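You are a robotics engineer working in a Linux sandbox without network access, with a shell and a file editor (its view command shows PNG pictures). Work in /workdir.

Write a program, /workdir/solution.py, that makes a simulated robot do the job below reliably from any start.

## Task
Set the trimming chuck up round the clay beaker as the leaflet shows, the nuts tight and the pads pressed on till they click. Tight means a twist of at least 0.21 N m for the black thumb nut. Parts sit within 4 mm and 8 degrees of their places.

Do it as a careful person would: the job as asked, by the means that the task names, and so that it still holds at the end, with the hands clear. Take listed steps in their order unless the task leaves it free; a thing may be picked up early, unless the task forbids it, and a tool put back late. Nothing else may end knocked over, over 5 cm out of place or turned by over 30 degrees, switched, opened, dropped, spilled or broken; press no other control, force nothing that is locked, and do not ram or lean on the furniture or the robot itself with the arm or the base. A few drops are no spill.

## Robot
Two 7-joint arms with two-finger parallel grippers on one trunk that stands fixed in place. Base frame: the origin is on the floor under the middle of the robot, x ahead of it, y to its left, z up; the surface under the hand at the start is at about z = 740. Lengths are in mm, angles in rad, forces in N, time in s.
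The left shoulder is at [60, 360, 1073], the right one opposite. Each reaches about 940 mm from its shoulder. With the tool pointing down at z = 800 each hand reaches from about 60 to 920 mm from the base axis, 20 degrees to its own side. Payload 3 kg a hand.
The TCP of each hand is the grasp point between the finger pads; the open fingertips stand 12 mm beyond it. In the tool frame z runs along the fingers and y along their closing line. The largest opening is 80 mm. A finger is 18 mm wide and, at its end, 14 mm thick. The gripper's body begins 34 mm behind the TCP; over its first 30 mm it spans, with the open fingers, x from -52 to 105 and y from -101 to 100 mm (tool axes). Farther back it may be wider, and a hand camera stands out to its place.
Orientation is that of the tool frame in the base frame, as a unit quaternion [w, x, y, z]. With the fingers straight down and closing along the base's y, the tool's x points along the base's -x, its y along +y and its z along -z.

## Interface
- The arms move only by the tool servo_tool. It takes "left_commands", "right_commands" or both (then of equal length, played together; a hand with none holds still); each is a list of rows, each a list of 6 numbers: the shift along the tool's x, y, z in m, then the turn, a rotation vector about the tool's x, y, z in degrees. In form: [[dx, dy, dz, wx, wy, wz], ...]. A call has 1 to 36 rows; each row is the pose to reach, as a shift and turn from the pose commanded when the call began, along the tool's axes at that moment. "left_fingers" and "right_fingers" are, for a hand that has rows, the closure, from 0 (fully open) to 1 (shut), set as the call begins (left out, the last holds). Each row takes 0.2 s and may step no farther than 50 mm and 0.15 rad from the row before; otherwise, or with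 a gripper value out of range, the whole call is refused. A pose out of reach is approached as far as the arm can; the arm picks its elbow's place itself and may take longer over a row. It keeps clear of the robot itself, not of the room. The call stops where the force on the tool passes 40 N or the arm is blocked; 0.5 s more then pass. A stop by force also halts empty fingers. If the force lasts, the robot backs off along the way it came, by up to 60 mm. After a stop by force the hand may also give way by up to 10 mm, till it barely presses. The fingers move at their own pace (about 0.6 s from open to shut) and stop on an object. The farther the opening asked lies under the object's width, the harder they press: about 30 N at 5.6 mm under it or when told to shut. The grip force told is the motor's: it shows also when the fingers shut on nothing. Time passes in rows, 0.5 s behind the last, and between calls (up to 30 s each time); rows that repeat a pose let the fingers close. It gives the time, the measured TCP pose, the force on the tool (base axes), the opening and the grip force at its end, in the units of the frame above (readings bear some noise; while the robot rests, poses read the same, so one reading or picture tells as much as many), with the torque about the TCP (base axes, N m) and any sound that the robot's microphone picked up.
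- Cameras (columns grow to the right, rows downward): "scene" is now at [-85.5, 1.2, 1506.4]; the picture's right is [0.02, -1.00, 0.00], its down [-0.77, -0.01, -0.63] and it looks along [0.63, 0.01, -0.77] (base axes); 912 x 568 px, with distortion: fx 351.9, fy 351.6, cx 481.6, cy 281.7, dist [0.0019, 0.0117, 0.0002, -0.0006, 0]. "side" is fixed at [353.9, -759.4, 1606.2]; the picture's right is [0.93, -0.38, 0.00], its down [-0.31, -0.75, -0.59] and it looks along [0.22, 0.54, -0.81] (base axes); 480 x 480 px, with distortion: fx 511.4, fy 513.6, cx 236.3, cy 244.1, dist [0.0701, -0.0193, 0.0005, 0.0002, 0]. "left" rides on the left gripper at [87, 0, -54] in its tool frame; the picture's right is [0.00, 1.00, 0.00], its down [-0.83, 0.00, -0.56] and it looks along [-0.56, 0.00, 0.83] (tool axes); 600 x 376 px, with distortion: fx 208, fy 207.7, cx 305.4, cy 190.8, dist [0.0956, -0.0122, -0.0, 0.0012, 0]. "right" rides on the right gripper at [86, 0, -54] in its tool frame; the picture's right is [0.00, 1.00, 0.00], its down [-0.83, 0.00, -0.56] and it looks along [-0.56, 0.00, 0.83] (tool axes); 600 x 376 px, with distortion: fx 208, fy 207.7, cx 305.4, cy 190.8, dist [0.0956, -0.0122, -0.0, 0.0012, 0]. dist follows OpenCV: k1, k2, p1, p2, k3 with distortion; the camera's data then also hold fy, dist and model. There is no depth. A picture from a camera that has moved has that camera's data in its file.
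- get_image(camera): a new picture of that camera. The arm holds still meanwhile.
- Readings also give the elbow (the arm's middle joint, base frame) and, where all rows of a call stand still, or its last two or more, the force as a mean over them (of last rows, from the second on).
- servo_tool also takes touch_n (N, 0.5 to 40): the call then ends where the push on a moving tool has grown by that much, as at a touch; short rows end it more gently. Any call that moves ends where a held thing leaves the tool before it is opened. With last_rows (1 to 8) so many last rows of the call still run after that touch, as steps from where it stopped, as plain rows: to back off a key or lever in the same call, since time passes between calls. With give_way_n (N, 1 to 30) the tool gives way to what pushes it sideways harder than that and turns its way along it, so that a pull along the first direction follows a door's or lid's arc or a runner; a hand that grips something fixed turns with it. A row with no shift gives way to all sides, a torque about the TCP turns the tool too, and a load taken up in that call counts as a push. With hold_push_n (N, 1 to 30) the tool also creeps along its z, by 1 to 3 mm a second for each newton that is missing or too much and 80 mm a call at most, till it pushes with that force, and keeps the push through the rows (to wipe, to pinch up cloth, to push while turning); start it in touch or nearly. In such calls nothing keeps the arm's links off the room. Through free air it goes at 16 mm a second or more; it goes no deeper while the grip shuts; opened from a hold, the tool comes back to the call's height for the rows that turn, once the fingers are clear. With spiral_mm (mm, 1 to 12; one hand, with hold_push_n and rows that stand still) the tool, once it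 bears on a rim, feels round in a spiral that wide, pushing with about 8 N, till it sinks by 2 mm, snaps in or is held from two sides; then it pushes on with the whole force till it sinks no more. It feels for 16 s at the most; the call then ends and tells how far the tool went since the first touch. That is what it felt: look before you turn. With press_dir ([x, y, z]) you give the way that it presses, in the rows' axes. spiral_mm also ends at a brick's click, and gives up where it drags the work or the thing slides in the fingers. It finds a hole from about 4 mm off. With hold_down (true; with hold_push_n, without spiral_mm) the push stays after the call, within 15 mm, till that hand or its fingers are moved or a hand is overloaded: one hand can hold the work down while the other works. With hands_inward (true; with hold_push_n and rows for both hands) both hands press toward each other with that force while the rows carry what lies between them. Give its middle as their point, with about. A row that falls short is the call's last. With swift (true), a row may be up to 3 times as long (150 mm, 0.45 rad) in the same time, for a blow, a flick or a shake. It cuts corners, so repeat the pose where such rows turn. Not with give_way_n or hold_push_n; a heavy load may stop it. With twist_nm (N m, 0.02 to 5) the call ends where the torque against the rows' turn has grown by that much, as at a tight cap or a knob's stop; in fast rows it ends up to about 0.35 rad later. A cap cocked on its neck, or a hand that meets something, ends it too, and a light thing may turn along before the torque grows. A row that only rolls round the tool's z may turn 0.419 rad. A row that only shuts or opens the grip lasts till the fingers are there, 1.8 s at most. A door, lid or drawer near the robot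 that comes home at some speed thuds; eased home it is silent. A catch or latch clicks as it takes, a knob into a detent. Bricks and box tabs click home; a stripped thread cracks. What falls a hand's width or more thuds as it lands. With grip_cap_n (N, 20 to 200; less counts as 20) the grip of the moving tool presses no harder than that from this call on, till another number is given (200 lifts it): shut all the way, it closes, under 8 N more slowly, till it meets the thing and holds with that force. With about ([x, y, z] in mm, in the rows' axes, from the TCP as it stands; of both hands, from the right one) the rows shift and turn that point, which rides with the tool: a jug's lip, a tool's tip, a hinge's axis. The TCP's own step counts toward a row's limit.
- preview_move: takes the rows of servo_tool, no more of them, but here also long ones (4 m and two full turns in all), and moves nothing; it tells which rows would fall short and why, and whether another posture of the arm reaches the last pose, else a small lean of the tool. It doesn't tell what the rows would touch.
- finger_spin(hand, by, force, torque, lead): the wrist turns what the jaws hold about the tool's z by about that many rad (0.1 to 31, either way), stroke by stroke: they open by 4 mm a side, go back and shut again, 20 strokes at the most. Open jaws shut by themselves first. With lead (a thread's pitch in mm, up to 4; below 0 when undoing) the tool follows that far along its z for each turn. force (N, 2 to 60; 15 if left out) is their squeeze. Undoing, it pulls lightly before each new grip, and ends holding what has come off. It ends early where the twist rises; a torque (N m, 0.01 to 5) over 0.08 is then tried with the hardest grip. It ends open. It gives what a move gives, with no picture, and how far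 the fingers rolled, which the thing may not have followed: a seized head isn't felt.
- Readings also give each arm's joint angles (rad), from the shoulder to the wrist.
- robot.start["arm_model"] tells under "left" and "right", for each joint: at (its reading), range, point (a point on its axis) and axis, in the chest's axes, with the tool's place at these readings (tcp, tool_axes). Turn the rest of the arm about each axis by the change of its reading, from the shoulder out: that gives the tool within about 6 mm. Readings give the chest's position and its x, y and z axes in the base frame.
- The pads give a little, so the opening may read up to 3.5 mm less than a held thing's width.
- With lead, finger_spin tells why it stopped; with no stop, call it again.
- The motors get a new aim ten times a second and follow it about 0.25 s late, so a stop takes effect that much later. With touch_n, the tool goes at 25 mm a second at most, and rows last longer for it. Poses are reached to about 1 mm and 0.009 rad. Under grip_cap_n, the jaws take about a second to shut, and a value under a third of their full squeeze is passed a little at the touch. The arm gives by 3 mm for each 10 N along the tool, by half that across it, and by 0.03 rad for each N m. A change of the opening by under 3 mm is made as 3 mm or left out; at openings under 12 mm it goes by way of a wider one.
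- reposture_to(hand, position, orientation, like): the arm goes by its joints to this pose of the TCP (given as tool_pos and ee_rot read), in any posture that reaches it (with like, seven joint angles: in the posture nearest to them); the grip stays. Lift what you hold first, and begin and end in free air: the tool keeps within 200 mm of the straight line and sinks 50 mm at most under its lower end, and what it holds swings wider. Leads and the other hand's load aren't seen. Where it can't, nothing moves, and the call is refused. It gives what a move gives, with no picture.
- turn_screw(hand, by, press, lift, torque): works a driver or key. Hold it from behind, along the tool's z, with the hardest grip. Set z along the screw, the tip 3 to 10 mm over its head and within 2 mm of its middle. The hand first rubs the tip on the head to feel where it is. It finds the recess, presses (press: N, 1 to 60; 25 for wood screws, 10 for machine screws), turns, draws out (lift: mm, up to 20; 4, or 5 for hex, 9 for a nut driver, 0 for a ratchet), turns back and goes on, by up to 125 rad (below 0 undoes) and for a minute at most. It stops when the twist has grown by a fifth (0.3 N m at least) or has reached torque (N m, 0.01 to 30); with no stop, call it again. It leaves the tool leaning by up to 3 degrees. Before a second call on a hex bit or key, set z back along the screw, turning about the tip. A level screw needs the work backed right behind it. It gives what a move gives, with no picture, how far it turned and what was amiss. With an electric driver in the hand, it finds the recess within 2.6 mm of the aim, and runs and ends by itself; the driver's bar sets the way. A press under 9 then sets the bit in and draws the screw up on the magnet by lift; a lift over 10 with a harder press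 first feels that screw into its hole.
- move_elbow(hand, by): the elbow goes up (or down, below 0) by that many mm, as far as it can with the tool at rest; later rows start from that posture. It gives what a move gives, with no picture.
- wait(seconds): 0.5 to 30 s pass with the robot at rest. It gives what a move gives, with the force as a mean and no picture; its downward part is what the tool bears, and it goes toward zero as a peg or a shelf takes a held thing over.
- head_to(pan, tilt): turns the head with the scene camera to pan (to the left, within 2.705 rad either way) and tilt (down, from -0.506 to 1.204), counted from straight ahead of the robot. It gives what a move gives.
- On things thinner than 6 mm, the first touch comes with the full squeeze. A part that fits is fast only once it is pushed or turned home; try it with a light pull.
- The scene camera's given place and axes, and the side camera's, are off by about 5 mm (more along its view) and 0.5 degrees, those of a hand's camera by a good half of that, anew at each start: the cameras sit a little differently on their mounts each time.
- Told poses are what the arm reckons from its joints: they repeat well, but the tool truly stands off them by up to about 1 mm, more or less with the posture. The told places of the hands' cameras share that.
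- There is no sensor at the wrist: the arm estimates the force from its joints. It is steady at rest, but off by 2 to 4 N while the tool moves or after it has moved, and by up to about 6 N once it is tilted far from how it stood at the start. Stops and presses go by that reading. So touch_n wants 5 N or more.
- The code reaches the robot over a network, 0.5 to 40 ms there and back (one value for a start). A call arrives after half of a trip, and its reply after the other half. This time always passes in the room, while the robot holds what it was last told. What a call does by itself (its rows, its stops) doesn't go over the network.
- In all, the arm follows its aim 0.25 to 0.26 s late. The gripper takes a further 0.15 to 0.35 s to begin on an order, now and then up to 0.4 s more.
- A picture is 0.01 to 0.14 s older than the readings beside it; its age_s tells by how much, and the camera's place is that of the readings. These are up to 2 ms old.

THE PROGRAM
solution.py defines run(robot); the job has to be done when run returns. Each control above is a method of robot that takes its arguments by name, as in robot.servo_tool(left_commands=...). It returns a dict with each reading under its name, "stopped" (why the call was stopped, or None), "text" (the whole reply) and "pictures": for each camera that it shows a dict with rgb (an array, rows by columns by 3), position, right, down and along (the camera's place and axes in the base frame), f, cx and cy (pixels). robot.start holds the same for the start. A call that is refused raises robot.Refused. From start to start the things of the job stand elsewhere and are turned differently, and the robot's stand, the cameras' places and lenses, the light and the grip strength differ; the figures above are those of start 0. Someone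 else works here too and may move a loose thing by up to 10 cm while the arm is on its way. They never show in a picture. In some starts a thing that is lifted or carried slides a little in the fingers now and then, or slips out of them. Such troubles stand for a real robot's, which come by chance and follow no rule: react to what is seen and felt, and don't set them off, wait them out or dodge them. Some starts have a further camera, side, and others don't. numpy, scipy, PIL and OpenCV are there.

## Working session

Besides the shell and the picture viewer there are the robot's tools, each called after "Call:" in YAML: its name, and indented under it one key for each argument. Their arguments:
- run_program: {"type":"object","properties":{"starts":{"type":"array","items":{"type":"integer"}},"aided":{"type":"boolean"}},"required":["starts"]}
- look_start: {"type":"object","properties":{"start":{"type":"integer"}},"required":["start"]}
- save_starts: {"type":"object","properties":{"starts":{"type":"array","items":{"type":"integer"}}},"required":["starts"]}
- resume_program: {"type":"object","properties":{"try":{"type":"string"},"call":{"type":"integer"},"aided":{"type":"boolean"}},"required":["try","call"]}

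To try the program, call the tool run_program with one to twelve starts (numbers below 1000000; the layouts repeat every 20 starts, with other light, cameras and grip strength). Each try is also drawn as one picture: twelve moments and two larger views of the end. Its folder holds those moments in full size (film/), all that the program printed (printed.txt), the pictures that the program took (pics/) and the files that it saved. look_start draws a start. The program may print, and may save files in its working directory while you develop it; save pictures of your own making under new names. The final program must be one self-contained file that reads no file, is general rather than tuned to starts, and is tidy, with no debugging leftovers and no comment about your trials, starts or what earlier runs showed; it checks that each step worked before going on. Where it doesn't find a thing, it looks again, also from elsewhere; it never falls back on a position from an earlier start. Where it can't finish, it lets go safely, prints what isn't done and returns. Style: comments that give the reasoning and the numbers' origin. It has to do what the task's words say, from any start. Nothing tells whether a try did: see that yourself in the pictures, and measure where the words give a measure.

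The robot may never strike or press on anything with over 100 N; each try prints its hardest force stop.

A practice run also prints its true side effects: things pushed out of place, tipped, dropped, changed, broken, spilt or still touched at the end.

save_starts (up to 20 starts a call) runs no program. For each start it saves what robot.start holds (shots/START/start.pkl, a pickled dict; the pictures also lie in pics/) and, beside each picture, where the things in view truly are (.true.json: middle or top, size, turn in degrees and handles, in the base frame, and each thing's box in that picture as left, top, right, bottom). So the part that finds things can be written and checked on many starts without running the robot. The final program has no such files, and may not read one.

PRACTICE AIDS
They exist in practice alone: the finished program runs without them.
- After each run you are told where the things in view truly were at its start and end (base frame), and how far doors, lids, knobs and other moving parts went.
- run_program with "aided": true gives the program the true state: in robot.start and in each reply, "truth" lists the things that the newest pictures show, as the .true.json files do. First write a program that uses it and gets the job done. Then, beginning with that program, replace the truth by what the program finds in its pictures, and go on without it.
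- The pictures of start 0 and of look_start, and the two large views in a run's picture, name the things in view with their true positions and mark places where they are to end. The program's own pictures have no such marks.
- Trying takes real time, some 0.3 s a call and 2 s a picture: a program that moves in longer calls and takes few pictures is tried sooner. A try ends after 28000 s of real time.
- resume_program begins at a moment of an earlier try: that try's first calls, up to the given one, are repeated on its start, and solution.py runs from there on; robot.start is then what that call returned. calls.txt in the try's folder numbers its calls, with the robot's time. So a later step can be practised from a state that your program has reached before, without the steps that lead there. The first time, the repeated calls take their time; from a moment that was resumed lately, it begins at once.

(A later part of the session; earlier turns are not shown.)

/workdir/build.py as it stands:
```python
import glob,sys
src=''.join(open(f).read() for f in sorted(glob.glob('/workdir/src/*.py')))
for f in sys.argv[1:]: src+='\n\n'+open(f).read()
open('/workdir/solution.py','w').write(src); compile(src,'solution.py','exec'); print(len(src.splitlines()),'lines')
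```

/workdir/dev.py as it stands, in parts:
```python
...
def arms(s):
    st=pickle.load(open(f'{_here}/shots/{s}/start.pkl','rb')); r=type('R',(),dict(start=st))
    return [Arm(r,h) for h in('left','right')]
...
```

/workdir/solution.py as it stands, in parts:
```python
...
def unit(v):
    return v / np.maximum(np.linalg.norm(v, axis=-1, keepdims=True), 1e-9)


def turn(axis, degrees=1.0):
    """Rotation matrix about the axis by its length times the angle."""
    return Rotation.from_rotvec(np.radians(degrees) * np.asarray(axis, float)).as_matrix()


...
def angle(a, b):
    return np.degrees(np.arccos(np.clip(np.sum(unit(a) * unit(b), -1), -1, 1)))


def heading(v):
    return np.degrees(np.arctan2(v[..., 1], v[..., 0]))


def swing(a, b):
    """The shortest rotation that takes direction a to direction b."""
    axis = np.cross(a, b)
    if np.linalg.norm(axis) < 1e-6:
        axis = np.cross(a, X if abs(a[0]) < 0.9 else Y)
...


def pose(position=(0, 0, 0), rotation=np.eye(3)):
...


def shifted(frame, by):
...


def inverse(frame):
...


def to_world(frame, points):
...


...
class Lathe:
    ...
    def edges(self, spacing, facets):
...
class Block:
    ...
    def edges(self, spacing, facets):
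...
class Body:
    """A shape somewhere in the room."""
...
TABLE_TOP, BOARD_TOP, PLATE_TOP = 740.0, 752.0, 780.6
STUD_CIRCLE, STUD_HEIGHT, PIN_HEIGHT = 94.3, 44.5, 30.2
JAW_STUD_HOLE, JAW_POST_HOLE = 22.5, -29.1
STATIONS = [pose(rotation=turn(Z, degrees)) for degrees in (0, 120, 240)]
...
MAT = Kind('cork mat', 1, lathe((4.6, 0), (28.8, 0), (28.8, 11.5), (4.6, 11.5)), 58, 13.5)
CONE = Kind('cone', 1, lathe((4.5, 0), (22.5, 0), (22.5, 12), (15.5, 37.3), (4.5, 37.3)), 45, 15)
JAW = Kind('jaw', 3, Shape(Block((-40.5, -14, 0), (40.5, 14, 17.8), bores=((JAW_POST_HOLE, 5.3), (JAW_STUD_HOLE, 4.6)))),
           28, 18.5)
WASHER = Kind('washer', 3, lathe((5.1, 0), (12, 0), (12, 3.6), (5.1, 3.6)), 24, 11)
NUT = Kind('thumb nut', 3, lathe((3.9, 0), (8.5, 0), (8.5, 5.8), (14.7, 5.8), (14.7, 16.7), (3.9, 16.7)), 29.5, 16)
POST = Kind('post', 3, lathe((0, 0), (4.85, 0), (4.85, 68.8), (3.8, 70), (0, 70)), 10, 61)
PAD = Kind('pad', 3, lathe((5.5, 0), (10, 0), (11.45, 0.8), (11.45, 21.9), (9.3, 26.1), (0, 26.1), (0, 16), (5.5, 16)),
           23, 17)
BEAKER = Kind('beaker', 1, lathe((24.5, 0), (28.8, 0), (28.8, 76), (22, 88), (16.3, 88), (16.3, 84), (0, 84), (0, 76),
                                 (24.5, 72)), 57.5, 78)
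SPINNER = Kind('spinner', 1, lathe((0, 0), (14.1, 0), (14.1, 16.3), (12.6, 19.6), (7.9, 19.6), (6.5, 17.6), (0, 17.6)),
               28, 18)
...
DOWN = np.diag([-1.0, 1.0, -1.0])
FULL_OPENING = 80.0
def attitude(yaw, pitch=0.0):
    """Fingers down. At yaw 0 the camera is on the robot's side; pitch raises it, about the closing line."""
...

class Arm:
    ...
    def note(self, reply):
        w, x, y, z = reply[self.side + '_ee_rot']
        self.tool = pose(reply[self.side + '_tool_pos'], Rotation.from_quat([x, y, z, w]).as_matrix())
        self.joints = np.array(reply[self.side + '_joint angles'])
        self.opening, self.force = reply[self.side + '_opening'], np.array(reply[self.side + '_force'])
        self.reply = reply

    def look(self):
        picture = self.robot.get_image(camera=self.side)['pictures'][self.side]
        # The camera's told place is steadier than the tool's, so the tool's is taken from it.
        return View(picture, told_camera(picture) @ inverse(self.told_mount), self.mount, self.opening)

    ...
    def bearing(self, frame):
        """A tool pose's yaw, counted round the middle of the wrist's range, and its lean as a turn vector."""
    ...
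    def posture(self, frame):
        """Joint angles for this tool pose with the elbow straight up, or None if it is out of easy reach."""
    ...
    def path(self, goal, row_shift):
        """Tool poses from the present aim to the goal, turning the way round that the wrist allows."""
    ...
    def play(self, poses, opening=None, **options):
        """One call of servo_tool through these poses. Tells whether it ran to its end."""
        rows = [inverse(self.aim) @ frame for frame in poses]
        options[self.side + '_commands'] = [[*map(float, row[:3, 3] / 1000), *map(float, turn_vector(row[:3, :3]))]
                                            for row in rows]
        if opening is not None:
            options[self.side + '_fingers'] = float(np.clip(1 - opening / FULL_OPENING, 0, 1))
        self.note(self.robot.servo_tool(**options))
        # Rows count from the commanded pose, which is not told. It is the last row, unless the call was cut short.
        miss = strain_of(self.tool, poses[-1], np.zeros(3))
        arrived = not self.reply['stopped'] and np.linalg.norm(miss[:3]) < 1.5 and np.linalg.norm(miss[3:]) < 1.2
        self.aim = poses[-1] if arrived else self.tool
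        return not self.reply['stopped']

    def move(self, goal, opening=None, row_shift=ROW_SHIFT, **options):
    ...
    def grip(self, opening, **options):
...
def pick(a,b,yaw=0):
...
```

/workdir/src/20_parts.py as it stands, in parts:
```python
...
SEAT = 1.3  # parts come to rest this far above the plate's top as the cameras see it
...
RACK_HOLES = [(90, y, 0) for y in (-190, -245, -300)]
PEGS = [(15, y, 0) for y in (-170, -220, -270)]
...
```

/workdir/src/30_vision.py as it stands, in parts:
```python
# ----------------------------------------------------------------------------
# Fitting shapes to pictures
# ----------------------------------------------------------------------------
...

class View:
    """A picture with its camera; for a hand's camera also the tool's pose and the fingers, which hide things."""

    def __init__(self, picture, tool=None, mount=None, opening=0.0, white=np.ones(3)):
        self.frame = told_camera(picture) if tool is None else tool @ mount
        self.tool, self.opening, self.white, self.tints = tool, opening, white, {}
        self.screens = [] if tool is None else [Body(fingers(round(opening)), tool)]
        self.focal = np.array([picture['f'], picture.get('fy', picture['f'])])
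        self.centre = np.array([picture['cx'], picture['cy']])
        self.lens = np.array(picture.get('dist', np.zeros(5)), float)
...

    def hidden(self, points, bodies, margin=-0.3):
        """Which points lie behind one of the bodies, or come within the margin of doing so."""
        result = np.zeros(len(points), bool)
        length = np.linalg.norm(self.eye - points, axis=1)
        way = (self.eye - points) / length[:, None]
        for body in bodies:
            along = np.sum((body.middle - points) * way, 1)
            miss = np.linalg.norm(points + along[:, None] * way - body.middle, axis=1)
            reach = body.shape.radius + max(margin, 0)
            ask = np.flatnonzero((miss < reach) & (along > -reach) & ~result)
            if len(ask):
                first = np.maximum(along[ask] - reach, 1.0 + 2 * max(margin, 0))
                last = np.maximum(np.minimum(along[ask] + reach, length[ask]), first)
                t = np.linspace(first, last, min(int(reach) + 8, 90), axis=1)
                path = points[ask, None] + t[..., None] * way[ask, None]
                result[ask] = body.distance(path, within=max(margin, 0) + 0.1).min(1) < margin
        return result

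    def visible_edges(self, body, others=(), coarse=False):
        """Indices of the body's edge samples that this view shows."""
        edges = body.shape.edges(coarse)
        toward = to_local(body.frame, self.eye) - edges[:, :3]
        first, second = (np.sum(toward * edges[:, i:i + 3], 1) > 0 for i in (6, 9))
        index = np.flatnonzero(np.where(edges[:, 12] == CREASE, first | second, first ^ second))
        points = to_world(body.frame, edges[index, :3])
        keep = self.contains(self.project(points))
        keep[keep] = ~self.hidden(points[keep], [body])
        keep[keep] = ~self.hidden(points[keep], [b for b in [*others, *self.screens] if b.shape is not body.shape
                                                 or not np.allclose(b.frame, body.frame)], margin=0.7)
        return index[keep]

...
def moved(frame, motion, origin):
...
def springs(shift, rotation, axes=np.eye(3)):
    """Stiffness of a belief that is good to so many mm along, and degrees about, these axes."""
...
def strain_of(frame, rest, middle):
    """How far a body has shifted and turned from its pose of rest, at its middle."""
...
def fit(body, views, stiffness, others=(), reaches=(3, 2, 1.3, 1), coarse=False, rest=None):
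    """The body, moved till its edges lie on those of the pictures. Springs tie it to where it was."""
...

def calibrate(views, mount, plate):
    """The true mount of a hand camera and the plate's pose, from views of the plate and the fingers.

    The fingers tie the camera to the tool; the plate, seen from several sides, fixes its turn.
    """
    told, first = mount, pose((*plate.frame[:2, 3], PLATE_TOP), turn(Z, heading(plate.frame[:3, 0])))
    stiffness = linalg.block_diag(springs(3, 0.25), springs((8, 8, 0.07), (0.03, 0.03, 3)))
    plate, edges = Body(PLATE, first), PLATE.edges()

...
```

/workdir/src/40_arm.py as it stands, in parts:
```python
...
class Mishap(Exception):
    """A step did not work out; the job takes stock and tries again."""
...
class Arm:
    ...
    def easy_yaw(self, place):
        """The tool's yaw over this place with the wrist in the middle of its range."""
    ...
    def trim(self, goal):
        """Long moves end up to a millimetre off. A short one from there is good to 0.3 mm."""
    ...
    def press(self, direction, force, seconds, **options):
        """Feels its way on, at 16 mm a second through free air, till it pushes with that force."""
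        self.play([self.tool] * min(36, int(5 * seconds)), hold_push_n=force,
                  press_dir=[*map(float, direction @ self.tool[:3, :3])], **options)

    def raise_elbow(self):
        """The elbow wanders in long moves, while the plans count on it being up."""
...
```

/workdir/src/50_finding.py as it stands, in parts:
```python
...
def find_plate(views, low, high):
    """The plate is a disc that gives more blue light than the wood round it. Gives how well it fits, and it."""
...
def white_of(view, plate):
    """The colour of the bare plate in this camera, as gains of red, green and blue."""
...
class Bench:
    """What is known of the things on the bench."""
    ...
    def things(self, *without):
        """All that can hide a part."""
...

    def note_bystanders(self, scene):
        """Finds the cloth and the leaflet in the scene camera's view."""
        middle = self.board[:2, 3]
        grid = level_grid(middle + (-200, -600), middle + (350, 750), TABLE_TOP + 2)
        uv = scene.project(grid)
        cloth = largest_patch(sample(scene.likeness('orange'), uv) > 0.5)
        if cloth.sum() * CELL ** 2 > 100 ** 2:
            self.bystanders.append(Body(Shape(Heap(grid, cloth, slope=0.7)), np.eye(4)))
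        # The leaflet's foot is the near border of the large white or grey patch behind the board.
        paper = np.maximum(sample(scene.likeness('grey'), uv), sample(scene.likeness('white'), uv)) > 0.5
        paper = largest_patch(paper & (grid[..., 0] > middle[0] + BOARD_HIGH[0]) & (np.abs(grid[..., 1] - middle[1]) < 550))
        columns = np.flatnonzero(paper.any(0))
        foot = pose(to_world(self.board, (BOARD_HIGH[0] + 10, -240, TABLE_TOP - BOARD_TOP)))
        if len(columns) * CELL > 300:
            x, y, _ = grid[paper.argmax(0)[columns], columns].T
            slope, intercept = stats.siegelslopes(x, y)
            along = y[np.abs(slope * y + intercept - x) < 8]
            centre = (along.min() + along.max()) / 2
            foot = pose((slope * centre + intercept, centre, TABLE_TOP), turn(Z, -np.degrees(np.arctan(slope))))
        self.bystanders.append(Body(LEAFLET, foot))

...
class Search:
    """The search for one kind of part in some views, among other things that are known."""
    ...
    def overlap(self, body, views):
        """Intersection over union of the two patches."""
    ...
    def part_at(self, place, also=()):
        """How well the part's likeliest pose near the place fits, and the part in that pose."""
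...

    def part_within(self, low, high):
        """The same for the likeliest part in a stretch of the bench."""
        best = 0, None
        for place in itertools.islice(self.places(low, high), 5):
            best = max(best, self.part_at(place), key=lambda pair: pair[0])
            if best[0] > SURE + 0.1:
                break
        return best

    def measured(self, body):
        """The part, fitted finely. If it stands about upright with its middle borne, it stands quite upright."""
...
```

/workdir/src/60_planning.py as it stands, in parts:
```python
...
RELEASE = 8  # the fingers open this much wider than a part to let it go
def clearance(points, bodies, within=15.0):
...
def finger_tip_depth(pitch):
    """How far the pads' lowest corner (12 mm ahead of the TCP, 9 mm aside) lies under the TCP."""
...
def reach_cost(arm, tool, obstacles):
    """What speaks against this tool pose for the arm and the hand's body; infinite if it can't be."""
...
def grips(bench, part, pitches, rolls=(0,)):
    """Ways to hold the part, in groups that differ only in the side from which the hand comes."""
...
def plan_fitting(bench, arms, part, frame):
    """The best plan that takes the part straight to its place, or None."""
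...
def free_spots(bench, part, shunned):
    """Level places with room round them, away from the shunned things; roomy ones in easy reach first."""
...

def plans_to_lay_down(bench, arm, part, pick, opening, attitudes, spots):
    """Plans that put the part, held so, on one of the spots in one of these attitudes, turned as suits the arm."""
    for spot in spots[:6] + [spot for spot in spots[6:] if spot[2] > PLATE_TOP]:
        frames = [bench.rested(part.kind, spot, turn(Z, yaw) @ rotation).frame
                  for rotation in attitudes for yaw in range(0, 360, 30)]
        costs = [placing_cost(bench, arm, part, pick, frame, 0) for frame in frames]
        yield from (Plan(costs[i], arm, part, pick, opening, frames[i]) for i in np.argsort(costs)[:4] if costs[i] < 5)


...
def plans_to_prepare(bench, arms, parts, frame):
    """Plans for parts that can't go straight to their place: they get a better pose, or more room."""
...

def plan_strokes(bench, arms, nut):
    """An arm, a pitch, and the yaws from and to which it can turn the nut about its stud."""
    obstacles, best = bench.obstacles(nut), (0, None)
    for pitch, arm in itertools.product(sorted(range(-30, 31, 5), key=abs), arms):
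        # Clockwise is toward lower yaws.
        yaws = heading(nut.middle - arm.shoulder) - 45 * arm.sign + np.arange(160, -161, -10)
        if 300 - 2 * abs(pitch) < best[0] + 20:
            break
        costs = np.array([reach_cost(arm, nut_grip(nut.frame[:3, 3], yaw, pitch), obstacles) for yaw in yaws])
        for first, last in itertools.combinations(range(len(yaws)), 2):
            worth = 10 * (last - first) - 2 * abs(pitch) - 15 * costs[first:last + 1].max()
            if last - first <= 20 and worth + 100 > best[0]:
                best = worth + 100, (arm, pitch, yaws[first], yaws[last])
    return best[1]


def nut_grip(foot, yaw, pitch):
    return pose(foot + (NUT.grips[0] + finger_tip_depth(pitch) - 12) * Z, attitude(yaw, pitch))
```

View /workdir/start0/pics/000_scene.png

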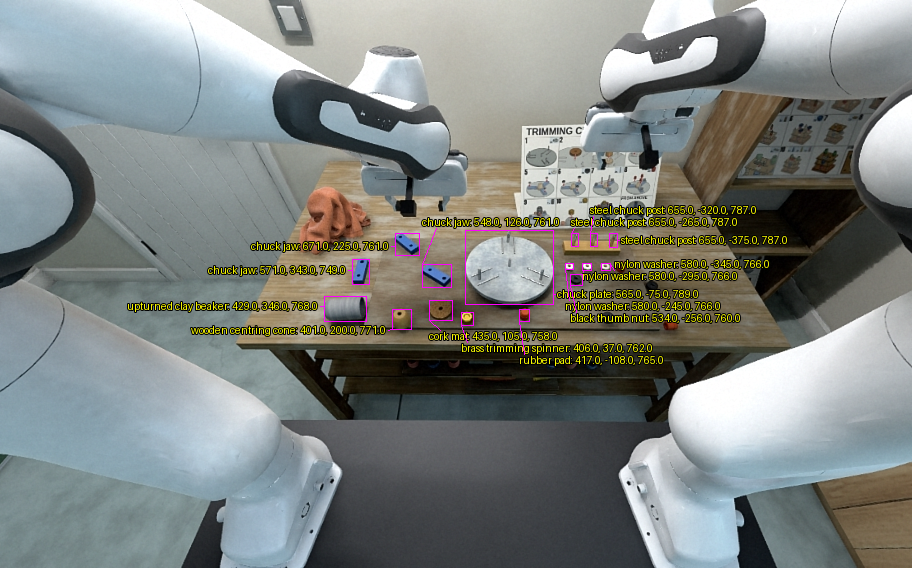

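```bash
cd /workdir && python - <<'E'
p='src/30_vision.py'; s=open(p).read()
a=s.index('    def hidden(self'); b=s.index('    def visible_edges')
body=s[a:b]; s=s[:a]+s[b:]
body='\n'.join(l[4:] if l.startswith('    ') else l for l in body.split('\n')).replace('def hidden(self, points','def hidden(eye, points').replace('self.eye','eye').replace('Which points lie behind','Which points, seen from the eye, lie behind')
s=s.replace('class View:',body+'\nclass View:')
s=s.replace('~self.hidden(points[keep], [body])','~hidden(self.eye, points[keep], [body])')
s=s.replace("""        keep[keep] = ~self.hidden(points[keep], [b for b in [*others, *self.screens] if b.shape is not body.shape
                                                 or not np.allclose(b.frame, body.frame)], margin=0.7)
""","""        keep[keep] = ~hidden(self.eye, points[keep], [*others, *self.screens], margin=0.7)
""")
open(p,'w').write(s)

p='src/50_finding.py'; s=open(p).read()
s=s.replace('''    def part_within(self, low, high):
        """The same for the likeliest part in a stretch of the bench."""
        best = 0, None
        for place in itertools.islice(self.places(low, high), 5):
''','''    def part_within(self, low, high, ruled_out=()):
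        """The same for the likeliest part in a stretch of the bench."""
        best = 0, None
        places = (place for place in self.places(low, high) if all(np.linalg.norm(place - at) > 20 for at in ruled_out))
        for place in itertools.islice(places, 5):
''')
s=s.replace('''    def note_bystanders(self''','''    def missing(self, kind):
        return kind.count - sum(body.kind is kind for body in self.loose + self.fitted)

    def move_plate(self, frame):
        """The plate lies loose, and what is fitted goes with it."""
        for body in self.fitted:
            body.frame = frame @ inverse(self.plate.frame) @ body.frame
        self.plate.frame = frame

    def note_bystanders(self''')
open(p,'w').write(s)

p='src/60_planning.py'; s=open(p).read()
a=s.index('def plan_strokes')
s=s[:a]+'''def nut_grip(foot, yaw, pitch):
    """The pads, 19 mm long, cover the nut's rim both where its thread begins and where it ends."""
    return pose(foot + (NUT.grips[0] + 3 + finger_tip_depth(pitch) - 12) * Z, attitude(yaw, pitch))


def plan_strokes(bench, arms, nut, foot):
    """An arm, a pitch, and the yaws from and to which it can turn the nut about its stud; or None."""
    obstacles, best = bench.obstacles(nut), (-np.inf, None)
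    for pitch, arm in itertools.product(sorted(range(-30, 31, 5), key=abs), arms):
        if best[0] > 140 - 2 * abs(pitch) and pitch:
            break
        yaws = arm.easy_yaw(foot) + np.arange(160, -161, -10)  # clockwise is toward lower yaws
        costs = np.array([reach_cost(arm, nut_grip(foot, yaw, pitch), obstacles) for yaw in yaws])
        for first, last in itertools.combinations(range(len(yaws)), 2):
            worth = 10 * (last - first) - 2 * abs(pitch) - 15 * costs[first:last + 1].max() - abs(first + last - 32) / 9
            if 4 <= last - first <= 16 and worth > best[0]:
                best = worth, (arm, pitch, yaws[first], yaws[last])
    return best[1]


def plan_push(bench, arms, point):
    """An arm, and the tool pose in which its shut fingertips stand on the point."""
    choices = []
    for arm, yaw, pitch in itertools.product(arms, range(0, 360, 30), (0, 10, -10)):
        tool = pose(point, attitude(yaw, pitch)) @ pose(-12 * Z)
        way = np.linalg.norm(arm.tool[:3, 3] - point) / 200 + abs(arm.bearing(tool)[0] - arm.bearing(arm.tool)[0]) / 200
        choices.append((reach_cost(arm, tool, bench.obstacles()) + abs(pitch) / 3 + way, arm, tool))
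    return min(choices, key=lambda choice: choice[0])[1:]


def plan_looks(bench, arms, part):
    """Two arms and tool poses from which the part is seen closely, plainly and from different sides."""
    others, obstacles = bench.things(part), bench.obstacles()
    points = to_world(part.frame, part.shape.edges(coarse=True)[::7, :3])
    choices = []
    for arm, yaw, ahead in itertools.product(arms, range(0, 360, 30), (0, 50, 100, -40)):
        for height in (40, 65, 90, 120):
            tool = pose(part.middle + (height + part.shape.radius) * Z, attitude(yaw)) @ pose(ahead * X)
            eye = to_world(tool, arm.mount[:3, 3])
            cost = np.linalg.norm(eye - part.middle) / 40 + angle(part.middle - eye, tool[:3, :3] @ arm.mount[:3, 2]) / 15
            choices.append((cost + abs(arm.bearing(tool)[0] - arm.easy_yaw(tool[:3, 3])) / 100, arm, tool, eye))

    @functools.cache
    def hindrance(index):
        _, arm, tool, eye = choices[index]
        if clearance(to_world(tool, arm.skin(FULL_OPENING)), obstacles) < 15:
            return np.inf
        return reach_cost(arm, tool, obstacles) + 8 * hidden(eye, points, others).mean()

    def cheapest(extra):
        best = np.inf, None
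        for cost, index in sorted((choice[0] + extra(choice), index) for index, choice in enumerate(choices)):
            if cost < best[0]:
                best = min(best, (cost + hindrance(index), index), key=lambda pair: pair[0])
        if best[1] is None:
            raise Mishap(f'the {part.kind.name} is out of reach')
        return choices[best[1]]

    first = cheapest(lambda choice: 0)
    side = (first[3] - part.middle) * (1, 1, 0)
    second = cheapest(lambda choice: abs(angle((choice[3] - part.middle) * (1, 1, 0), side) - 90) / 12
                      + 3 * (choice[1] is not first[1]))
    return first[1:3], second[1:3]
'''
open(p,'w').write(s)
E
cat > src/70_looking.py <<'E'


# ----------------------------------------------------------------------------
# Getting about and keeping track of things
# ----------------------------------------------------------------------------

class Unfinished(Exception):
    """The job can't be carried on."""


class Lookout:
    SEARCH_ORDER = JAW, PAD, SPINNER, MAT, CONE, BEAKER, NUT, POST, WASHER  # the plainest colours first
    OVER_ALL = BOARD_TOP + BEAKER.shape.high[2] + 12  # above whatever may stand on the bench unseen

    def __init__(self, robot):
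        self.robot, self.arms, self.bench = robot, [Arm(robot, side) for side in ('left', 'right')], None

    def park(self, arm):
        """Beside the work and over the leaflet's height, out of the way of the other arm and the head's camera."""
        place = np.array([380, 580 * arm.sign, 1050])
        if np.linalg.norm(arm.tool[:3, 3] - place) > 20:
            self.fly(arm, pose(place, DOWN))

    def travel(self, arm, goal, opening=None):
        for other in self.arms:
            if other is not arm:
                self.park(other)
        self.fly(arm, goal, opening)

    def fly(self, arm, goal, opening=None):
        """Straight up, across and straight down; across as low as leaves 18 mm of room all the way."""
        skin, obstacles = arm.skin(max(arm.opening, opening or 0)), self.bench.obstacles() if self.bench else []
        floor = self.OVER_ALL if np.linalg.norm((goal - arm.tool)[:2, 3]) > 70 else 0

        def clear(tool):
            points = to_world(tool, skin)
            return points[:, 2].min() > floor and clearance(points, obstacles, 19) > 18

        for height in np.arange(min(arm.tool[2, 3], goal[2, 3], 1000), 1050, 10):
            start, end = (shifted(tool, max(height - tool[2, 3], 0) * Z) for tool in (arm.tool, goal))
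            if clear(start) and clear(end) and all(map(clear, arm.path(start, end, 20))):
                break
        if start[2, 3] > arm.tool[2, 3] + 1:
            arm.move(start, row_shift=25)
        arm.move(end, opening)
        arm.raise_elbow()
        if end[2, 3] > goal[2, 3] + 1:
            arm.move(goal, row_shift=20)  # slow enough that a knock from above stays far under 100 N

    def look_from(self, arm, tool, opening=FULL_OPENING):
        self.travel(arm, tool, opening)
        arm.play([arm.tool] * 2)  # a picture is a little older than its pose, so the arm comes to rest first
        return arm.look()

    def get_bearings(self):
        """Finds the plate and what stands round the board, and learns how each hand's camera sits."""
        for arm in self.arms:
            self.park(arm)
        for pan, tilt in ((0, 0.885), (0.25, 0.8), (-0.25, 0.97)):
            self.robot.head_to(pan=pan, tilt=tilt)
            scene = View(self.robot.get_image(camera='scene')['pictures']['scene'])
            score, rough = find_plate([scene], (400, -250), (850, 250))
            if score > 0.5:
                break
        else:
            raise Unfinished('the chuck plate is not to be seen')
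        scene.white, self.bench = white_of(scene, rough), Bench(rough)
        self.bench.note_bystanders(scene)
        for arm in self.arms:
            plate = self.calibrate(arm)
        scene.frame, self.bench = shifted(scene.frame, plate.middle - rough.middle), Bench(plate)
        self.bench.note_bystanders(scene)
        self.bench.loose += [Body(POST.shape, self.bench.board @ pose(at), POST) for at in RACK_HOLES]
        self.bench.loose += [Body(WASHER.shape, self.bench.board @ pose(at + 12 * Z), WASHER) for at in PEGS]
        self.take_stock(unchecked=list(self.bench.loose))

    def calibrate(self, arm):
        middle = self.bench.plate.frame[:2, 3]
        for height, more in ((890, 0), (910, 25), (890, -25)):
            views = [self.look_from(arm, pose((*middle + (x, y * arm.sign), height), attitude(yaw * arm.sign + more)), opening)
                     for x, y, yaw, opening in ((0, 20, 0, 80), (-10, -10, -70, 40), (-10, 0, 40, 8))]
            _, plate = find_plate(views, middle - 40, middle + 40)
            if plate:
                mount, plate = calibrate(views, arm.told_mount, plate)
                if agreement(plate, views) > 0.35:
                    arm.mount, arm.white = mount, white_of(views[0], plate)
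                    return plate
        raise Unfinished(f'the {arm.side} camera does not show the chuck plate clearly')

    def survey(self, shift):
        """Views of the whole bench, nearly straight down from 290 mm."""
        views = []
        for arm in sorted(self.arms, key=lambda arm: arm.tool[2, 3]):
            for x, y in ((-140, 120), (-10, 300), (-140, 380)):
                eye = to_world(self.bench.board, np.add((x, y * arm.sign, 1030 - BOARD_TOP), shift))
                tool = pose(eye, attitude(0, 20)) @ pose(-arm.mount[:3, 3])
                if arm.posture(tool) is not None:
                    views.append(self.look_from(arm, tool))
        return views

    def take_stock(self, unchecked=()):
        """Searches for the parts whose places aren't known, from other viewpoints each time, and looks at each closely."""
        bench, unchecked, ruled_out = self.bench, list(unchecked), collections.defaultdict(list)
        low, high = bench.board[:2, 3] + (-225, -520), bench.board[:2, 3] + (200, 560)
        for shift, enough in (((0, 0, 0), 0.47), ((70, -70, 0), 0.47), ((30, 80, 20), 0.4), ((110, 10, 0), 0.35)):
            wanted = [kind for kind in self.SEARCH_ORDER for _ in range(bench.missing(kind))]
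            if not wanted:
                return
            views = self.survey(shift)
            for kind in wanted:
                score, part = Search(bench, kind, views, bench.things()).part_within(low, high, ruled_out[kind])
                if score > 0.25:
                    bench.loose.append(part)
                    unchecked.append(part)
            while unchecked:
                busy = min(self.arms, key=lambda arm: arm.tool[2, 3])
                part = min(unchecked, key=lambda body: np.linalg.norm(body.middle - busy.tool[:3, 3]))
                unchecked.remove(part)
                if self.inspect(part, enough) < 0.3:
                    ruled_out[part.kind].append(part.middle)

    def inspect(self, part, enough=0.45):
        """Measures a loose part in two close views, and forgets it if they don't bear it out. Gives its score."""
        views = [self.look_from(arm, tool) for arm, tool in plan_looks(self.bench, self.arms, part)]
        search = Search(self.bench, part.kind, views, self.bench.things(part))
        score, seen = search.part_at(part.middle, also=[part])
        if score > enough:
            part.frame = search.measured(seen).frame
        else:
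            self.bench.loose.remove(part)
        return score
E
cat > src/80_job.py <<'E'


# ----------------------------------------------------------------------------
# The job
# ----------------------------------------------------------------------------

class Place:
    """Where a part goes: its pose on a host, and how far over that its foot first meets something."""

    def __init__(self, kind, host, local, depth):
        self.kind, self.host, self.local, self.depth = kind, host, local, depth

    @property
    def frame(self):
        """The part comes straight down to the mouth, even where the host leans a little."""
        mouth = to_world(self.host.frame, self.local[:3, 3] + self.depth * Z)
        return pose(mouth - self.depth * Z, turn(Z, heading(self.host.frame[:3, 0])) @ self.local[:3, :3])


THREAD_PITCH, THREAD_LENGTH = 1.25, 7.0  # a nut drops over the stud's tip, and is then screwed down this far
TWIST_PER_DEGREE = 1 / np.degrees(0.03)  # N m for each degree by which the wrist gives way
# How far the play in its seat lets a fitted part shift (mm) and turn (degrees), about the base axes.
PLAY = {JAW: ((1, 1, 0.2), (0.2, 0.2, 1.5)), POST: ((1.5, 1.5, 0.3), (2, 2, 0.1)), PAD: ((2, 2, 1), (2, 2, 0.1)),
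        BEAKER: ((1.5, 1.5, 0.5), (1, 1, 0.1)), SPINNER: ((1.5, 1.5, 0.7), (1, 1, 0.1))}
SNUG = (0.7, 0.7, 1), (1.5, 1.5, 0.1)


def centred_hold(tool, part):
    """The part's pose in the tool frame once the pads have squared it to themselves and pushed it to the middle."""
    local = inverse(tool) @ part.frame
    across = local[:3, 1] if part.kind is JAW else unit(Y - local[:3, 2] * local[1, 2])
    local = pose(rotation=swing(across * np.sign(across[1]), Y)) @ local
    return shifted(local, -local[1, 3] * Y)


class Job(Lookout):

    def set_up_chuck(self):
        """The leaflet's steps 2 to 10. Heights count from the plate: mat 12, jaw 18, washer 4, beaker 82 to its recess."""
        self.get_bearings()
        plate = self.bench.plate
        # The far station leaves the least choice of grips, so it gets the first choice of parts.
        stations = sorted(STATIONS, key=lambda station: -(plate.frame @ station)[0, 0])

        def on_pin(kind, height, depth=None):
            return Place(kind, plate, pose((SEAT + height) * Z), depth or PIN_HEIGHT - SEAT - height)

        def on_studs(kind, height, hole=0.0):
            return [Place(kind, plate, station @ pose((STUD_CIRCLE - hole, 0, SEAT + height)), STUD_HEIGHT - SEAT - height)
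                    for station in stations]

        self.fit_part(on_pin(MAT, 0))
        self.fit_part(on_pin(CONE, 12))
        jaws = [self.fit_part(place) for place in on_studs(JAW, 0, JAW_STUD_HOLE)]
        for place in on_studs(WASHER, 18):
            self.fit_part(place)
        for place in on_studs(NUT, 22 + THREAD_LENGTH):
            self.persist(self.tighten, self.fit_part(place), place)
        posts = [self.fit_part(Place(POST, jaw, pose(JAW_POST_HOLE * X), 18)) for jaw in jaws]
        for post in posts:
            self.persist(self.click_home, self.fit_part(Place(PAD, post, pose(55 * Z), 15)))
        beaker = self.fit_part(on_pin(BEAKER, 12, depth=68))  # the pads' tops are the first that it could meet
        self.fit_part(Place(SPINNER, beaker, pose(82 * Z), 6))

    def persist(self, step, *arguments):
        """Repeats a step till it gives a result. After a mishap the hands are emptied and lost parts are sought."""
        troubled = False
        for _ in range(10):
            try:
                if troubled:
                    self.empty_hands()
                    self.take_stock()
                    troubled = False
                if result := step(*arguments):
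                    return result
            except Mishap as mishap:
                print(f'Trying again: {mishap}.')
                troubled = True
        raise Unfinished(f'ten tries failed with the {arguments[0].kind.name}')

    def fit_part(self, place):
        return self.persist(self.move_toward, place)

    def move_toward(self, place):
        """One move with a part: to the place, which gives the fitted part, or one that makes that possible."""
        bench, kind = self.bench, place.kind
        parts = [body for body in bench.loose if body.kind is kind]
        if not parts:
            self.take_stock()
            parts = [body for body in bench.loose if body.kind is kind]
        if not parts:
            raise Unfinished(f'no {kind.name} is to be found')
        plans = [plan for part in parts if (plan := plan_fitting(bench, self.arms, part, place.frame))]
        if plans:
            plan = min(plans, key=lambda plan: plan.cost)
            spin = inverse(place.frame) @ plan.frame
            self.take(plan)
            self.put(plan.arm, place, spin)
            return self.confirm(plan.arm, place)
        plan = next(plans_to_prepare(bench, self.arms, parts, place.frame), None)
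        if plan is None:
            raise Unfinished(f'the {kind.name} can not be gripped where it lies')
        self.take(plan)
        self.lay_down(plan)
        return None

    def take(self, plan):
        """Picks a part up, after a last look at whether it is still there."""
        arm, part, kind = plan.arm, plan.part, plan.part.kind
        back = unit(Z - plan.pick[:3, 1] * plan.pick[2, 1])  # upward between the pads
        top = max(to_world(part.frame, points)[:, 2].max() for points in part.shape.hulls)
        above = (top + 24 - plan.pick[2, 3]) * back
        view, others = self.look_from(arm, shifted(plan.pick, above), plan.opening), self.bench.things(part)
        seen = fit(part, [view], springs((1.5, 1.5, 0.3), (0.7, 0.7, 2)), others)
        expected = Body(part.shape, part.frame)
        if Search(self.bench, kind, [view], others).score(seen, [view]) < 0.42:
            if self.inspect(part) < 0.45 or np.linalg.norm(part.middle - expected.middle) > 2.5:
                raise Mishap(f'the {kind.name} is not where it was')
            seen = part
            self.travel(arm, shifted(plan.pick, above), plan.opening)
        pick, part.frame = seen.frame @ inverse(expected.frame) @ plan.pick, seen.frame

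        arm.trim(shifted(pick, above - 6 * back))
        touched = arm.play(arm.path(arm.tool, pick, 5), touch_n=9)
        arrived = np.linalg.norm((arm.tool - pick)[:3, 3]) < 3
        if arrived:
            if not touched:
                arm.trim(pick)
            arm.grip(0, grip_cap_n=20 if kind is BEAKER else 200)  # the beaker is of unfired clay
        # The opening reads up to 3.5 mm under the width of what is held.
        if not arrived or not -4.5 < arm.opening - kind.width < 2:
            arm.grip(plan.opening)
            arm.move(shifted(pick, above), row_shift=10)
            self.inspect(part)
            raise Mishap(f'the fingers did not get round the {kind.name}')
        self.bench.loose.remove(part)
        arm.load, arm.heard = Body(part.shape, centred_hold(arm.tool, part), kind), []
        arm.move(shifted(arm.tool, 26 * Z), row_shift=6)  # gently out of the rack or off the peg

    def look_at_chuck(self, arm, *more):
        """A picture in which the plate, and the fitted parts named, are measured anew."""
        bench, view = self.bench, arm.look()
        screens = bench.things(bench.plate) + ([arm.held()] if arm.load else [])
        stiffness = springs((2, 2, 0.5), (0.1, 0.1, 1))
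        plate = fit(bench.plate, [view], stiffness, screens)
        if agreement(plate, [view], screens) < 0.3:
            far = fit(bench.plate, [view], springs((10, 10, 0.5), (0.1, 0.1, 5)), screens, reaches=(14, 9, 6, 4, 3, 2, 1.3, 1))
            plate = max(plate, far, key=lambda body: agreement(body, [view], screens))
        bench.move_plate(plate.frame)
        for body in more:
            if body in bench.fitted:
                others = [other for other in screens + [bench.plate] if other is not body]
                body.frame = fit(body, [view], springs(*PLAY.get(body.kind, SNUG)), others).frame
        return view

    def measure_hold(self, arm, view):
        """The part may have slid or swung between the pads, but it can't have moved across them."""
        held, axes = arm.held(), view.tool[:3, :3]
        search = Search(self.bench, held.kind, [view], [])
        stiffness = springs((1.5, 0.5, 1.5), (0.5, 2, 0.5), axes)

        def worth(body):
            return agreement(body, [view], coarse=True) + search.overlap(body, [view]) / 2

        best = fit(held, [view], stiffness)
        down = unit(-Z + axes[:, 1] * axes[2, 1])
        starts = [Body(held.shape, moved(held.frame, np.r_[slide * down + aside * np.cross(axes[:, 1], down), swung * axes[:, 1]],
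                                         view.tool[:3, 3]), held.kind)
                  for slide in (-3, 0, 3, 6, 9) for aside in (-3, 0, 3) for swung in (-16, -8, 0, 8, 16)]
        starts.sort(key=lambda body: -agreement(body, [view], coarse=True, slack=2))
        rival = max((fit(body, [view], stiffness, reaches=(3, 2, 1.3), coarse=True) for body in starts[:8]), key=worth)
        rival = fit(rival, [view], stiffness, reaches=(1.3, 1))
        if worth(rival) > worth(best) + 0.03:
            best = rival
        arm.load.frame = inverse(view.tool) @ best.frame

    def put(self, arm, place, spin=np.eye(4)):
        """Brings the held part down to the place and lets it go."""
        kind = arm.load.kind

        def goal(height):
            return shifted(place.frame @ spin @ inverse(arm.load.frame), height * Z)

        def left():
            return arm.tool[2, 3] - goal(0)[2, 3]

        self.travel(arm, goal(place.depth + 16))
        # The fingertips may land first; from up to 7 mm the part then drops home by itself.
        home = min(7.5, max(place.depth / 2, 3))
        for _ in range(3):
            for _ in range(3):
                arm.play([arm.tool])
                self.measure_hold(arm, self.look_at_chuck(arm, place.host))
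                if np.linalg.norm(strain_of(arm.tool, goal(place.depth + 4), np.zeros(3))) < 2.5:
                    break
                arm.move(goal(place.depth + 4), row_shift=6)
            arm.trim(goal(place.depth + 3))
            arm.press(-Z, 7, (place.depth + 3) / 16 + 1.5)
            if left() > home and place.depth:
                arm.press(-Z, 8, 7, spiral_mm=3)
            if left() < home:
                break
            arm.move(goal(place.depth + 8) if left() > place.depth - 3 else shifted(arm.tool, (place.depth + 8 - left()) * Z),
                     row_shift=5)
        else:
            raise Mishap(f'the {kind.name} does not go home')
        arm.load = None
        arm.grip(kind.width + RELEASE)
        arm.move(shifted(arm.tool, 30 * Z), row_shift=8)

    def confirm(self, arm, place):
        """Looks whether the part that was just let go sits in its place, and gives it if so."""
        kind = place.kind
        arm.play([arm.tool] * 2, min(kind.width + 25, FULL_OPENING))
        view, others = self.look_at_chuck(arm), self.bench.things()
        stiffness = springs(*PLAY.get(kind, SNUG))
        bodies = [fit(Body(kind.shape, shifted(place.frame, height * Z), kind), [view], stiffness, others)
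                  for height in np.arange(0, place.depth + 4, 3.5)]
        scores = [agreement(body, [view], others) - 0.08 * (index > 0) for index, body in enumerate(bodies)]
        part = bodies[np.argmax(scores)]
        if max(scores) < 0.22:
            raise Mishap(f'the {kind.name} is not to be seen in its place')
        if part.frame[2, 3] > place.frame[2, 3] + 3:
            self.bench.loose.append(part)
            raise Mishap(f'the {kind.name} is stuck on the way')
        self.bench.fitted.append(part)
        return part

    def lay_down(self, plan):
        part = Body(plan.part.shape, plan.frame, plan.part.kind)
        self.put(plan.arm, Place(part.kind, Body(None, np.eye(4)), plan.frame, 0))
        self.bench.loose.append(part)
        self.inspect(part)

    def empty_hands(self):
        for arm in self.arms:
            if arm.load:
                part = arm.held()
                plan = next(plans_to_lay_down(self.bench, arm, part, arm.tool, arm.opening, [np.eye(3), turn(Y, 90)],
                                              free_spots(self.bench, part, ())), None)
                if plan is None:
                    raise Unfinished(f'there is no room to put the {part.kind.name} down')
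                self.lay_down(plan)

    def tighten(self, nut, place):
        """Screws the nut down stroke by stroke, till the wrist's give shows that it is tight."""
        def foot():
            return shifted(place.frame, -THREAD_LENGTH * Z)[:3, 3]

        strokes = plan_strokes(self.bench, self.arms, nut, foot())
        if strokes is None:
            raise Unfinished('no hand can turn the thumb nut')
        arm, pitch, first, last = strokes
        opened = NUT.width + 10

        def grip_at(yaw, sunk=0.0):
            return nut_grip(foot() - sunk * Z, yaw, pitch)

        def yaw_now():
            return first + (heading(arm.tool[:3, 1]) - 90 - first + 260) % 360 - 260

        def let_go():
            """Opens, goes back to the stroke's beginning, and gives the twist that the wrist sprang back from."""
            loaded = yaw_now()
            arm.grip(opened)
            sprung = loaded - yaw_now()
            arm.play([grip_at(yaw) for yaw in np.linspace(yaw_now(), first, int(abs(first - yaw_now()) / 8) + 2)[1:]])
            return sprung * TWIST_PER_DEGREE

        def take_hold():
            arm.trim(grip_at(first))
            arm.grip(0, grip_cap_n=200)
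            if not -4.5 < arm.opening - NUT.width < 2:
                arm.grip(opened)
                raise Mishap('the fingers missed the thumb nut')

        self.travel(arm, grip_at(first, -30), opened)
        arm.play([arm.tool])
        self.look_at_chuck(arm)
        arm.move(grip_at(first), row_shift=5, touch_n=9)
        turned, whole = 0, 360 * THREAD_LENGTH / THREAD_PITCH
        while turned < 2 * whole:
            take_hold()
            yaws = np.arange(first - 8, last - 1, -8)
            # Half a millimetre of push helps the thread to catch.
            stopped = arm.play([grip_at(yaw, 0.5 + THREAD_PITCH * (first - yaw) / 360) for yaw in yaws], twist_nm=0.3)
            turned += first - yaw_now()
            let_go()
            if stopped or turned > 1.1 * whole:
                take_hold()
                lags = [0.0]
                while lags[-1] - min(lags) < 0.65 and yaw_now() > max(last, first - 60):
                    before = yaw_now()
                    arm.play([pose(arm.tool[:3, 3], turn(Z, -3) @ arm.tool[:3, :3])] * 2)
                    lags.append(lags[-1] + 3 - (before - yaw_now()))
                turned += first - yaw_now()
                if let_go() > 0.28:
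                    break
        else:
            arm.move(grip_at(first, -30), row_shift=10)
            raise Mishap('the thumb nut does not get tight')
        arm.move(grip_at(first, -30), row_shift=10)
        arm.play([arm.tool] * 2, 60)
        view, others = self.look_at_chuck(arm), self.bench.things(nut)
        bodies = [fit(Body(NUT.shape, pose(foot() + height * Z), NUT), [view], springs(*SNUG), others) for height in (0, 3, 6)]
        nut.frame = max(bodies, key=lambda body: agreement(body, [view], others)).frame
        if nut.frame[2, 3] > foot()[2] + 2.5:
            raise Mishap('the thumb nut is stiff before it is down')
        return True

    def click_home(self, pad):
        """Presses the pad down with shut fingertips. It takes up to about 25 N."""
        if not any('snap' in line or 'click' in line for arm in self.arms for line in arm.heard):
            arm, tool = plan_push(self.bench, self.arms, to_world(pad.frame, PAD.shape.high[2] * Z))
            self.travel(arm, shifted(tool, 20 * Z), 0)
            arm.move(shifted(tool, 4 * Z), row_shift=6)
            arm.press(-Z, 30, 5)
            arm.move(shifted(tool, 25 * Z), row_shift=8)
            if not arm.heard:
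                raise Mishap('the pad has not clicked')
        for arm in self.arms:
            arm.heard = []
        return True

    def finish(self):
        self.empty_hands()
        for arm in self.arms:
            self.park(arm)


def run(robot):
    job = Job(robot)
    try:
        job.set_up_chuck()
        print('The chuck is set up.')
    except (Unfinished, Mishap, robot.Refused) as reason:
        fitted = collections.Counter(body.kind.name for body in job.bench.fitted) if job.bench else {}
        print(f'Not finished: {reason}. Fitted so far: {dict(fitted)}.')
    try:
        job.finish()
    except (Unfinished, Mishap, robot.Refused) as reason:
        print(f'The hands could not be cleared: {reason}.')
E
cat > dbg.py <<'E'


# ---- development logging (not part of the final program)
import sys as _sys, time as _time, pickle as _pickle
np.set_printoptions(precision=1,suppress=True,linewidth=200)
_LOG=open('log.txt','w'); _N=[0,0]; _ST={'depth':0,'truth':None}
def log(*a): print(f'{_N[0]:4d}'+' '*_ST['depth'],*a,file=_LOG,flush=True)
def _nm(x):
    if isinstance(x,Plan): return f'{x.arm.side} {x.part.kind.name} at {x.part.middle} cost {x.cost:.1f} lean {angle(x.pick[:3,2],-Z):.0f} b {angle((inverse(x.part.frame)@x.pick)[:3,2],-Z):.0f} open {x.opening} to {x.frame[:3,3]}'
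    if isinstance(x,Body): return f'{x.kind.name if x.kind else "-"}{x.middle} t{angle(x.axis,Z):.0f}'
    if isinstance(x,Arm): return x.side
    if isinstance(x,Place): return f'{x.kind.name}@{x.frame[:3,3]}'
    if isinstance(x,(float,np.floating)): return f'{x:.2f}'
    if isinstance(x,(View,np.ndarray)): return ''
    return str(x)[:60]
def _wrap(cls,name):
    f=getattr(cls,name)
    def g(self,*a,**k):
        log('>',name,*map(_nm,a)); _ST['depth']+=1; t=_time.process_time()
        try:
            r=f(self,*a,**k)
            if r is not None: log('=',_nm(r),*([_nm(a[0])] if name=='inspect' else []))
            return r
        except Exception as e: log('!!',repr(e)); raise
        finally: _ST['depth']-=1
    setattr(cls,name,g)
for _n in ('take_stock','inspect','calibrate'): _wrap(Lookout,_n)
for _n in ('move_toward','take','put','confirm','tighten','click_home','lay_down'): _wrap(Job,_n)
def _look(self,arm,*more,f=Job.look_at_chuck):
    b=[x.frame.copy() for x in (self.bench.plate,*more) if x.shape]; v=f(self,arm,*more); B=self.bench
    o=B.things()+([arm.held()] if arm.load else [])
    log('chuck',*[f'{x.kind.name if x.kind else "plate"} {strain_of(x.frame,f0,x.shape.middle)} a{agreement(x,[v],[y for y in o if y is not x]):.2f}' for x,f0 in zip(dict.fromkeys(x for x in (B.plate,*more) if x.shape),b)])
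    return v
Job.look_at_chuck=_look
def _hold(self,arm,view,f=Job.measure_hold):
    b=arm.load.frame; f(self,arm,view); h=arm.held(); t=''
    if _ST['truth']:
        c=min(_ST['truth'],key=lambda t:np.linalg.norm(h.middle-t.get('centre',(0,0,0)))); t=f"truth {h.middle-c['centre']} tilt {angle(h.axis,Z):.1f}/{c.get('tilt')}" if np.linalg.norm(h.middle-c['centre'])<15 else ''
    log('hold',strain_of(arm.load.frame,b,h.shape.middle),f'a{agreement(h,[view]):.2f} o{Search(self.bench,h.kind,[view],[]).overlap(h,[view]):.2f}',t)
Job.measure_hold=_hold
def _score(self,body,views,f=Search.score):
    r=f(self,body,views)
    if _sys._getframe(1).f_code.co_name=='take': log('last look',f'{r:.2f}',_nm(body))
    return r
Search.score=_score
def _agree(*a,f=agreement,**k):
    r=f(*a,**k); n=[_sys._getframe(i).f_code.co_name for i in (1,2)]
    if 'confirm' in n and 'look_at_chuck' not in n and '_look' not in n or 'tighten' in n and n[0]=='<lambda>' or n[0]=='calibrate': log('  agree',f'{r:.2f}',a[0].frame[:3,3])
    return r
agreement=_agree
class _Robot:
    def __init__(s,r): s.r=r; s.start=r.start; s.Refused=r.Refused
    def __getattr__(s,name):
        def g(**k):
            _N[0]+=1
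            r=getattr(s.r,name)(**k)
            if 'truth' in r: _ST['truth']=r['truth']
            if name=='get_image':
                _N[1]+=1; h=k['camera']; p=r['pictures'][h]
                if h!='scene' and _ST.get('job'):
                    J=_ST['job']; a=J.arms[h=='right']; B=J.bench
                    _pickle.dump(dict(pic={x:y for x,y in p.items() if x!='rgb'},jpg=cv2.imencode('.png',np.asarray(p['rgb']))[1],side=h,mount=a.mount,told=a.told_mount,white=a.white,opening=a.opening,truth=r.get('truth'),
                        load=a.load and (a.load.kind.name,a.load.frame),plate=B.plate.frame,board=B.board,loose=[(b.kind.name,b.frame) for b in B.loose],fitted=[(b.kind.name,b.frame) for b in B.fitted],n=_N[0]),_ST['pk']); _ST['pk'].flush()
                log('. pic',_N[1],h); return r
            h='left' if 'left_commands' in k or k.get('hand')=='left' else 'right'
            ex=[l[:150] for l in r['text'].split('\n') if l.startswith(('heard','stopped')) or 'spiral' in l or 'short' in l or 'touch' in l]
            o={x:(round(y,2) if isinstance(y,float) else y) for x,y in k.items() if not x.endswith('commands') and x!='press_dir'}
            if name!='head_to': log('.',name[:5],h[0],len(k.get(h+'_commands',[])),f"t{r['t']:.0f}",np.array(r[h+'_tool_pos']),'F',np.array(r[h+'_force']),f"Tz{r[h+'_torque'][2]:.2f} w{r[h+'_opening']} y{heading(qp(r[h+'_ee_rot'])[:,1])-90:.2f}",o or '',ex or '')
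            return r
        return g
def qp(q): return Rotation.from_quat([*q[1:],q[0]]).as_matrix()
def _init(self,robot,f=Lookout.__init__): f(self,robot); _ST['job']=self; _ST['pk']=open('views.pkl','wb')
Lookout.__init__=_init
def run(robot,f=run):
    t=_time.process_time()
    f(_Robot(robot)); print('calls',_N,'cpu',round(_time.process_time()-t))
E
cat tmp/c0.txt tmp/c1.txt; python build.py dbg.py && python -c "import ast;ast.parse(open('solution.py').read())"
```

```text
0 39s  mat:l3, con:r2, jaw:l1(b5,l5),l1(b5,l5),l2(b5,l5), was:r1,r1,r2, nut:r0,<l0,200>r1,<l0,200>r3(b5,l5),<l0,200> pos:r0,r0,r0, pad:r1,r1,r10(b45,l45), bea:l8(b30,l59), spi:r1,
1 117s  mat:l3, con:l1, jaw:l2(b10,l10),l2(b5,l16),l3(b5,l5), was:r5(b20,l20),r2(b5,l5),r1, nut:l4(b10,l10),<l-15,90>r2(b5,l24),<l0,200>r4(b15,l44),<l0,200> pos:r2(b5,l5),r1,r0, pad:l2(b5,l5),r1,r1, bea:l1, spi:l1,
2 28s  mat:l3(b5,l5), con:l2(b5,l5), jaw:l1,l1,l2(b5,l5), was:r1,l2(b5,l5),r1, nut:r1,<l0,200>r2,<l0,200>r1,<l0,200> pos:r0,r1,r0, pad:r0,r1,r2, bea:l2(b10,l10), spi:l1,
3 47s  mat:l3(b15,l9), con:l3(b10,l10), jaw:l2,l1,l4, was:r2(b10,l10),r2(b5,l5),r1, nut:l2(b5,l5),<l0,200>r2,<l0,200>r2(b10,l10),<l0,200> pos:r0,r1,r1, pad:r1,r1,r1, bea:l2(b5,l5), spi:l1,
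10 64s  mat:l3(b15,l14), con:l1, jaw:l1,l1(b5,l5),l1(b5,l5), was:r2(b10,l10),r2,r1, nut:l2(b5,l5),<l0,200>r2,<l0,200>r1,<l0,200> pos:r0,r1,r0, pad:r0,r1,r1, bea:l7(b30,l58), spi:l1,
11 43s  mat:l3(b5,l5), con:l1, jaw:l1(b5,l5),l1,l3, was:l1,l2(b5,l5),r1, nut:l2,<l0,200>r2,<l0,200>r1,<l0,200> pos:r1,r1,r1, pad:r1,r1,r1, bea:l2(b5,l5), spi:l1,
12 43s  mat:r3, con:l1(b0,l20), jaw:l3(b5,l14),l2(b5,l5),l3(b5,l5), was:r1,r2,r1, nut:r1,<l0,200>r2(b5,l5),<l0,200>r2(b5,l5),<l0,200> pos:r0,r0,r0, pad:l2,l2,r9(b30,l30), bea:l2(b10,l10), spi:r1,
13 27s  mat:r3(b10,l16), con:l2, jaw:l1(b5,l5),l1,l11(b30,l30), was:r1,r1,r1, nut:r0,<r0,200>r1,<l0,200>r2(b5,l5),<l0,200> pos:r0,r0,r0, pad:r1,r1,r2(b5,l5), bea:l8(b30,l59), spi:r1,
14 23s  mat:l3(b5,l5), con:l2, jaw:l1,l1,l1, was:r1,r2,r1, nut:r1,<l0,200>r2,<l0,200>r1,<l0,200> pos:r1,r1,r0, pad:r1,r1,r1, bea:l1, spi:l1,
15 22s  mat:l3, con:l2, jaw:l1(b5,l5),l3(b10,l18),r3(b5,l5), was:r1,r1,r1, nut:r1,<r0,200>r1,<l0,200>r1,<l0,200> pos:r0,r0,r0, pad:r1,r1,r2, bea:l2(b5,l5), spi:r1,
1806 lines
```

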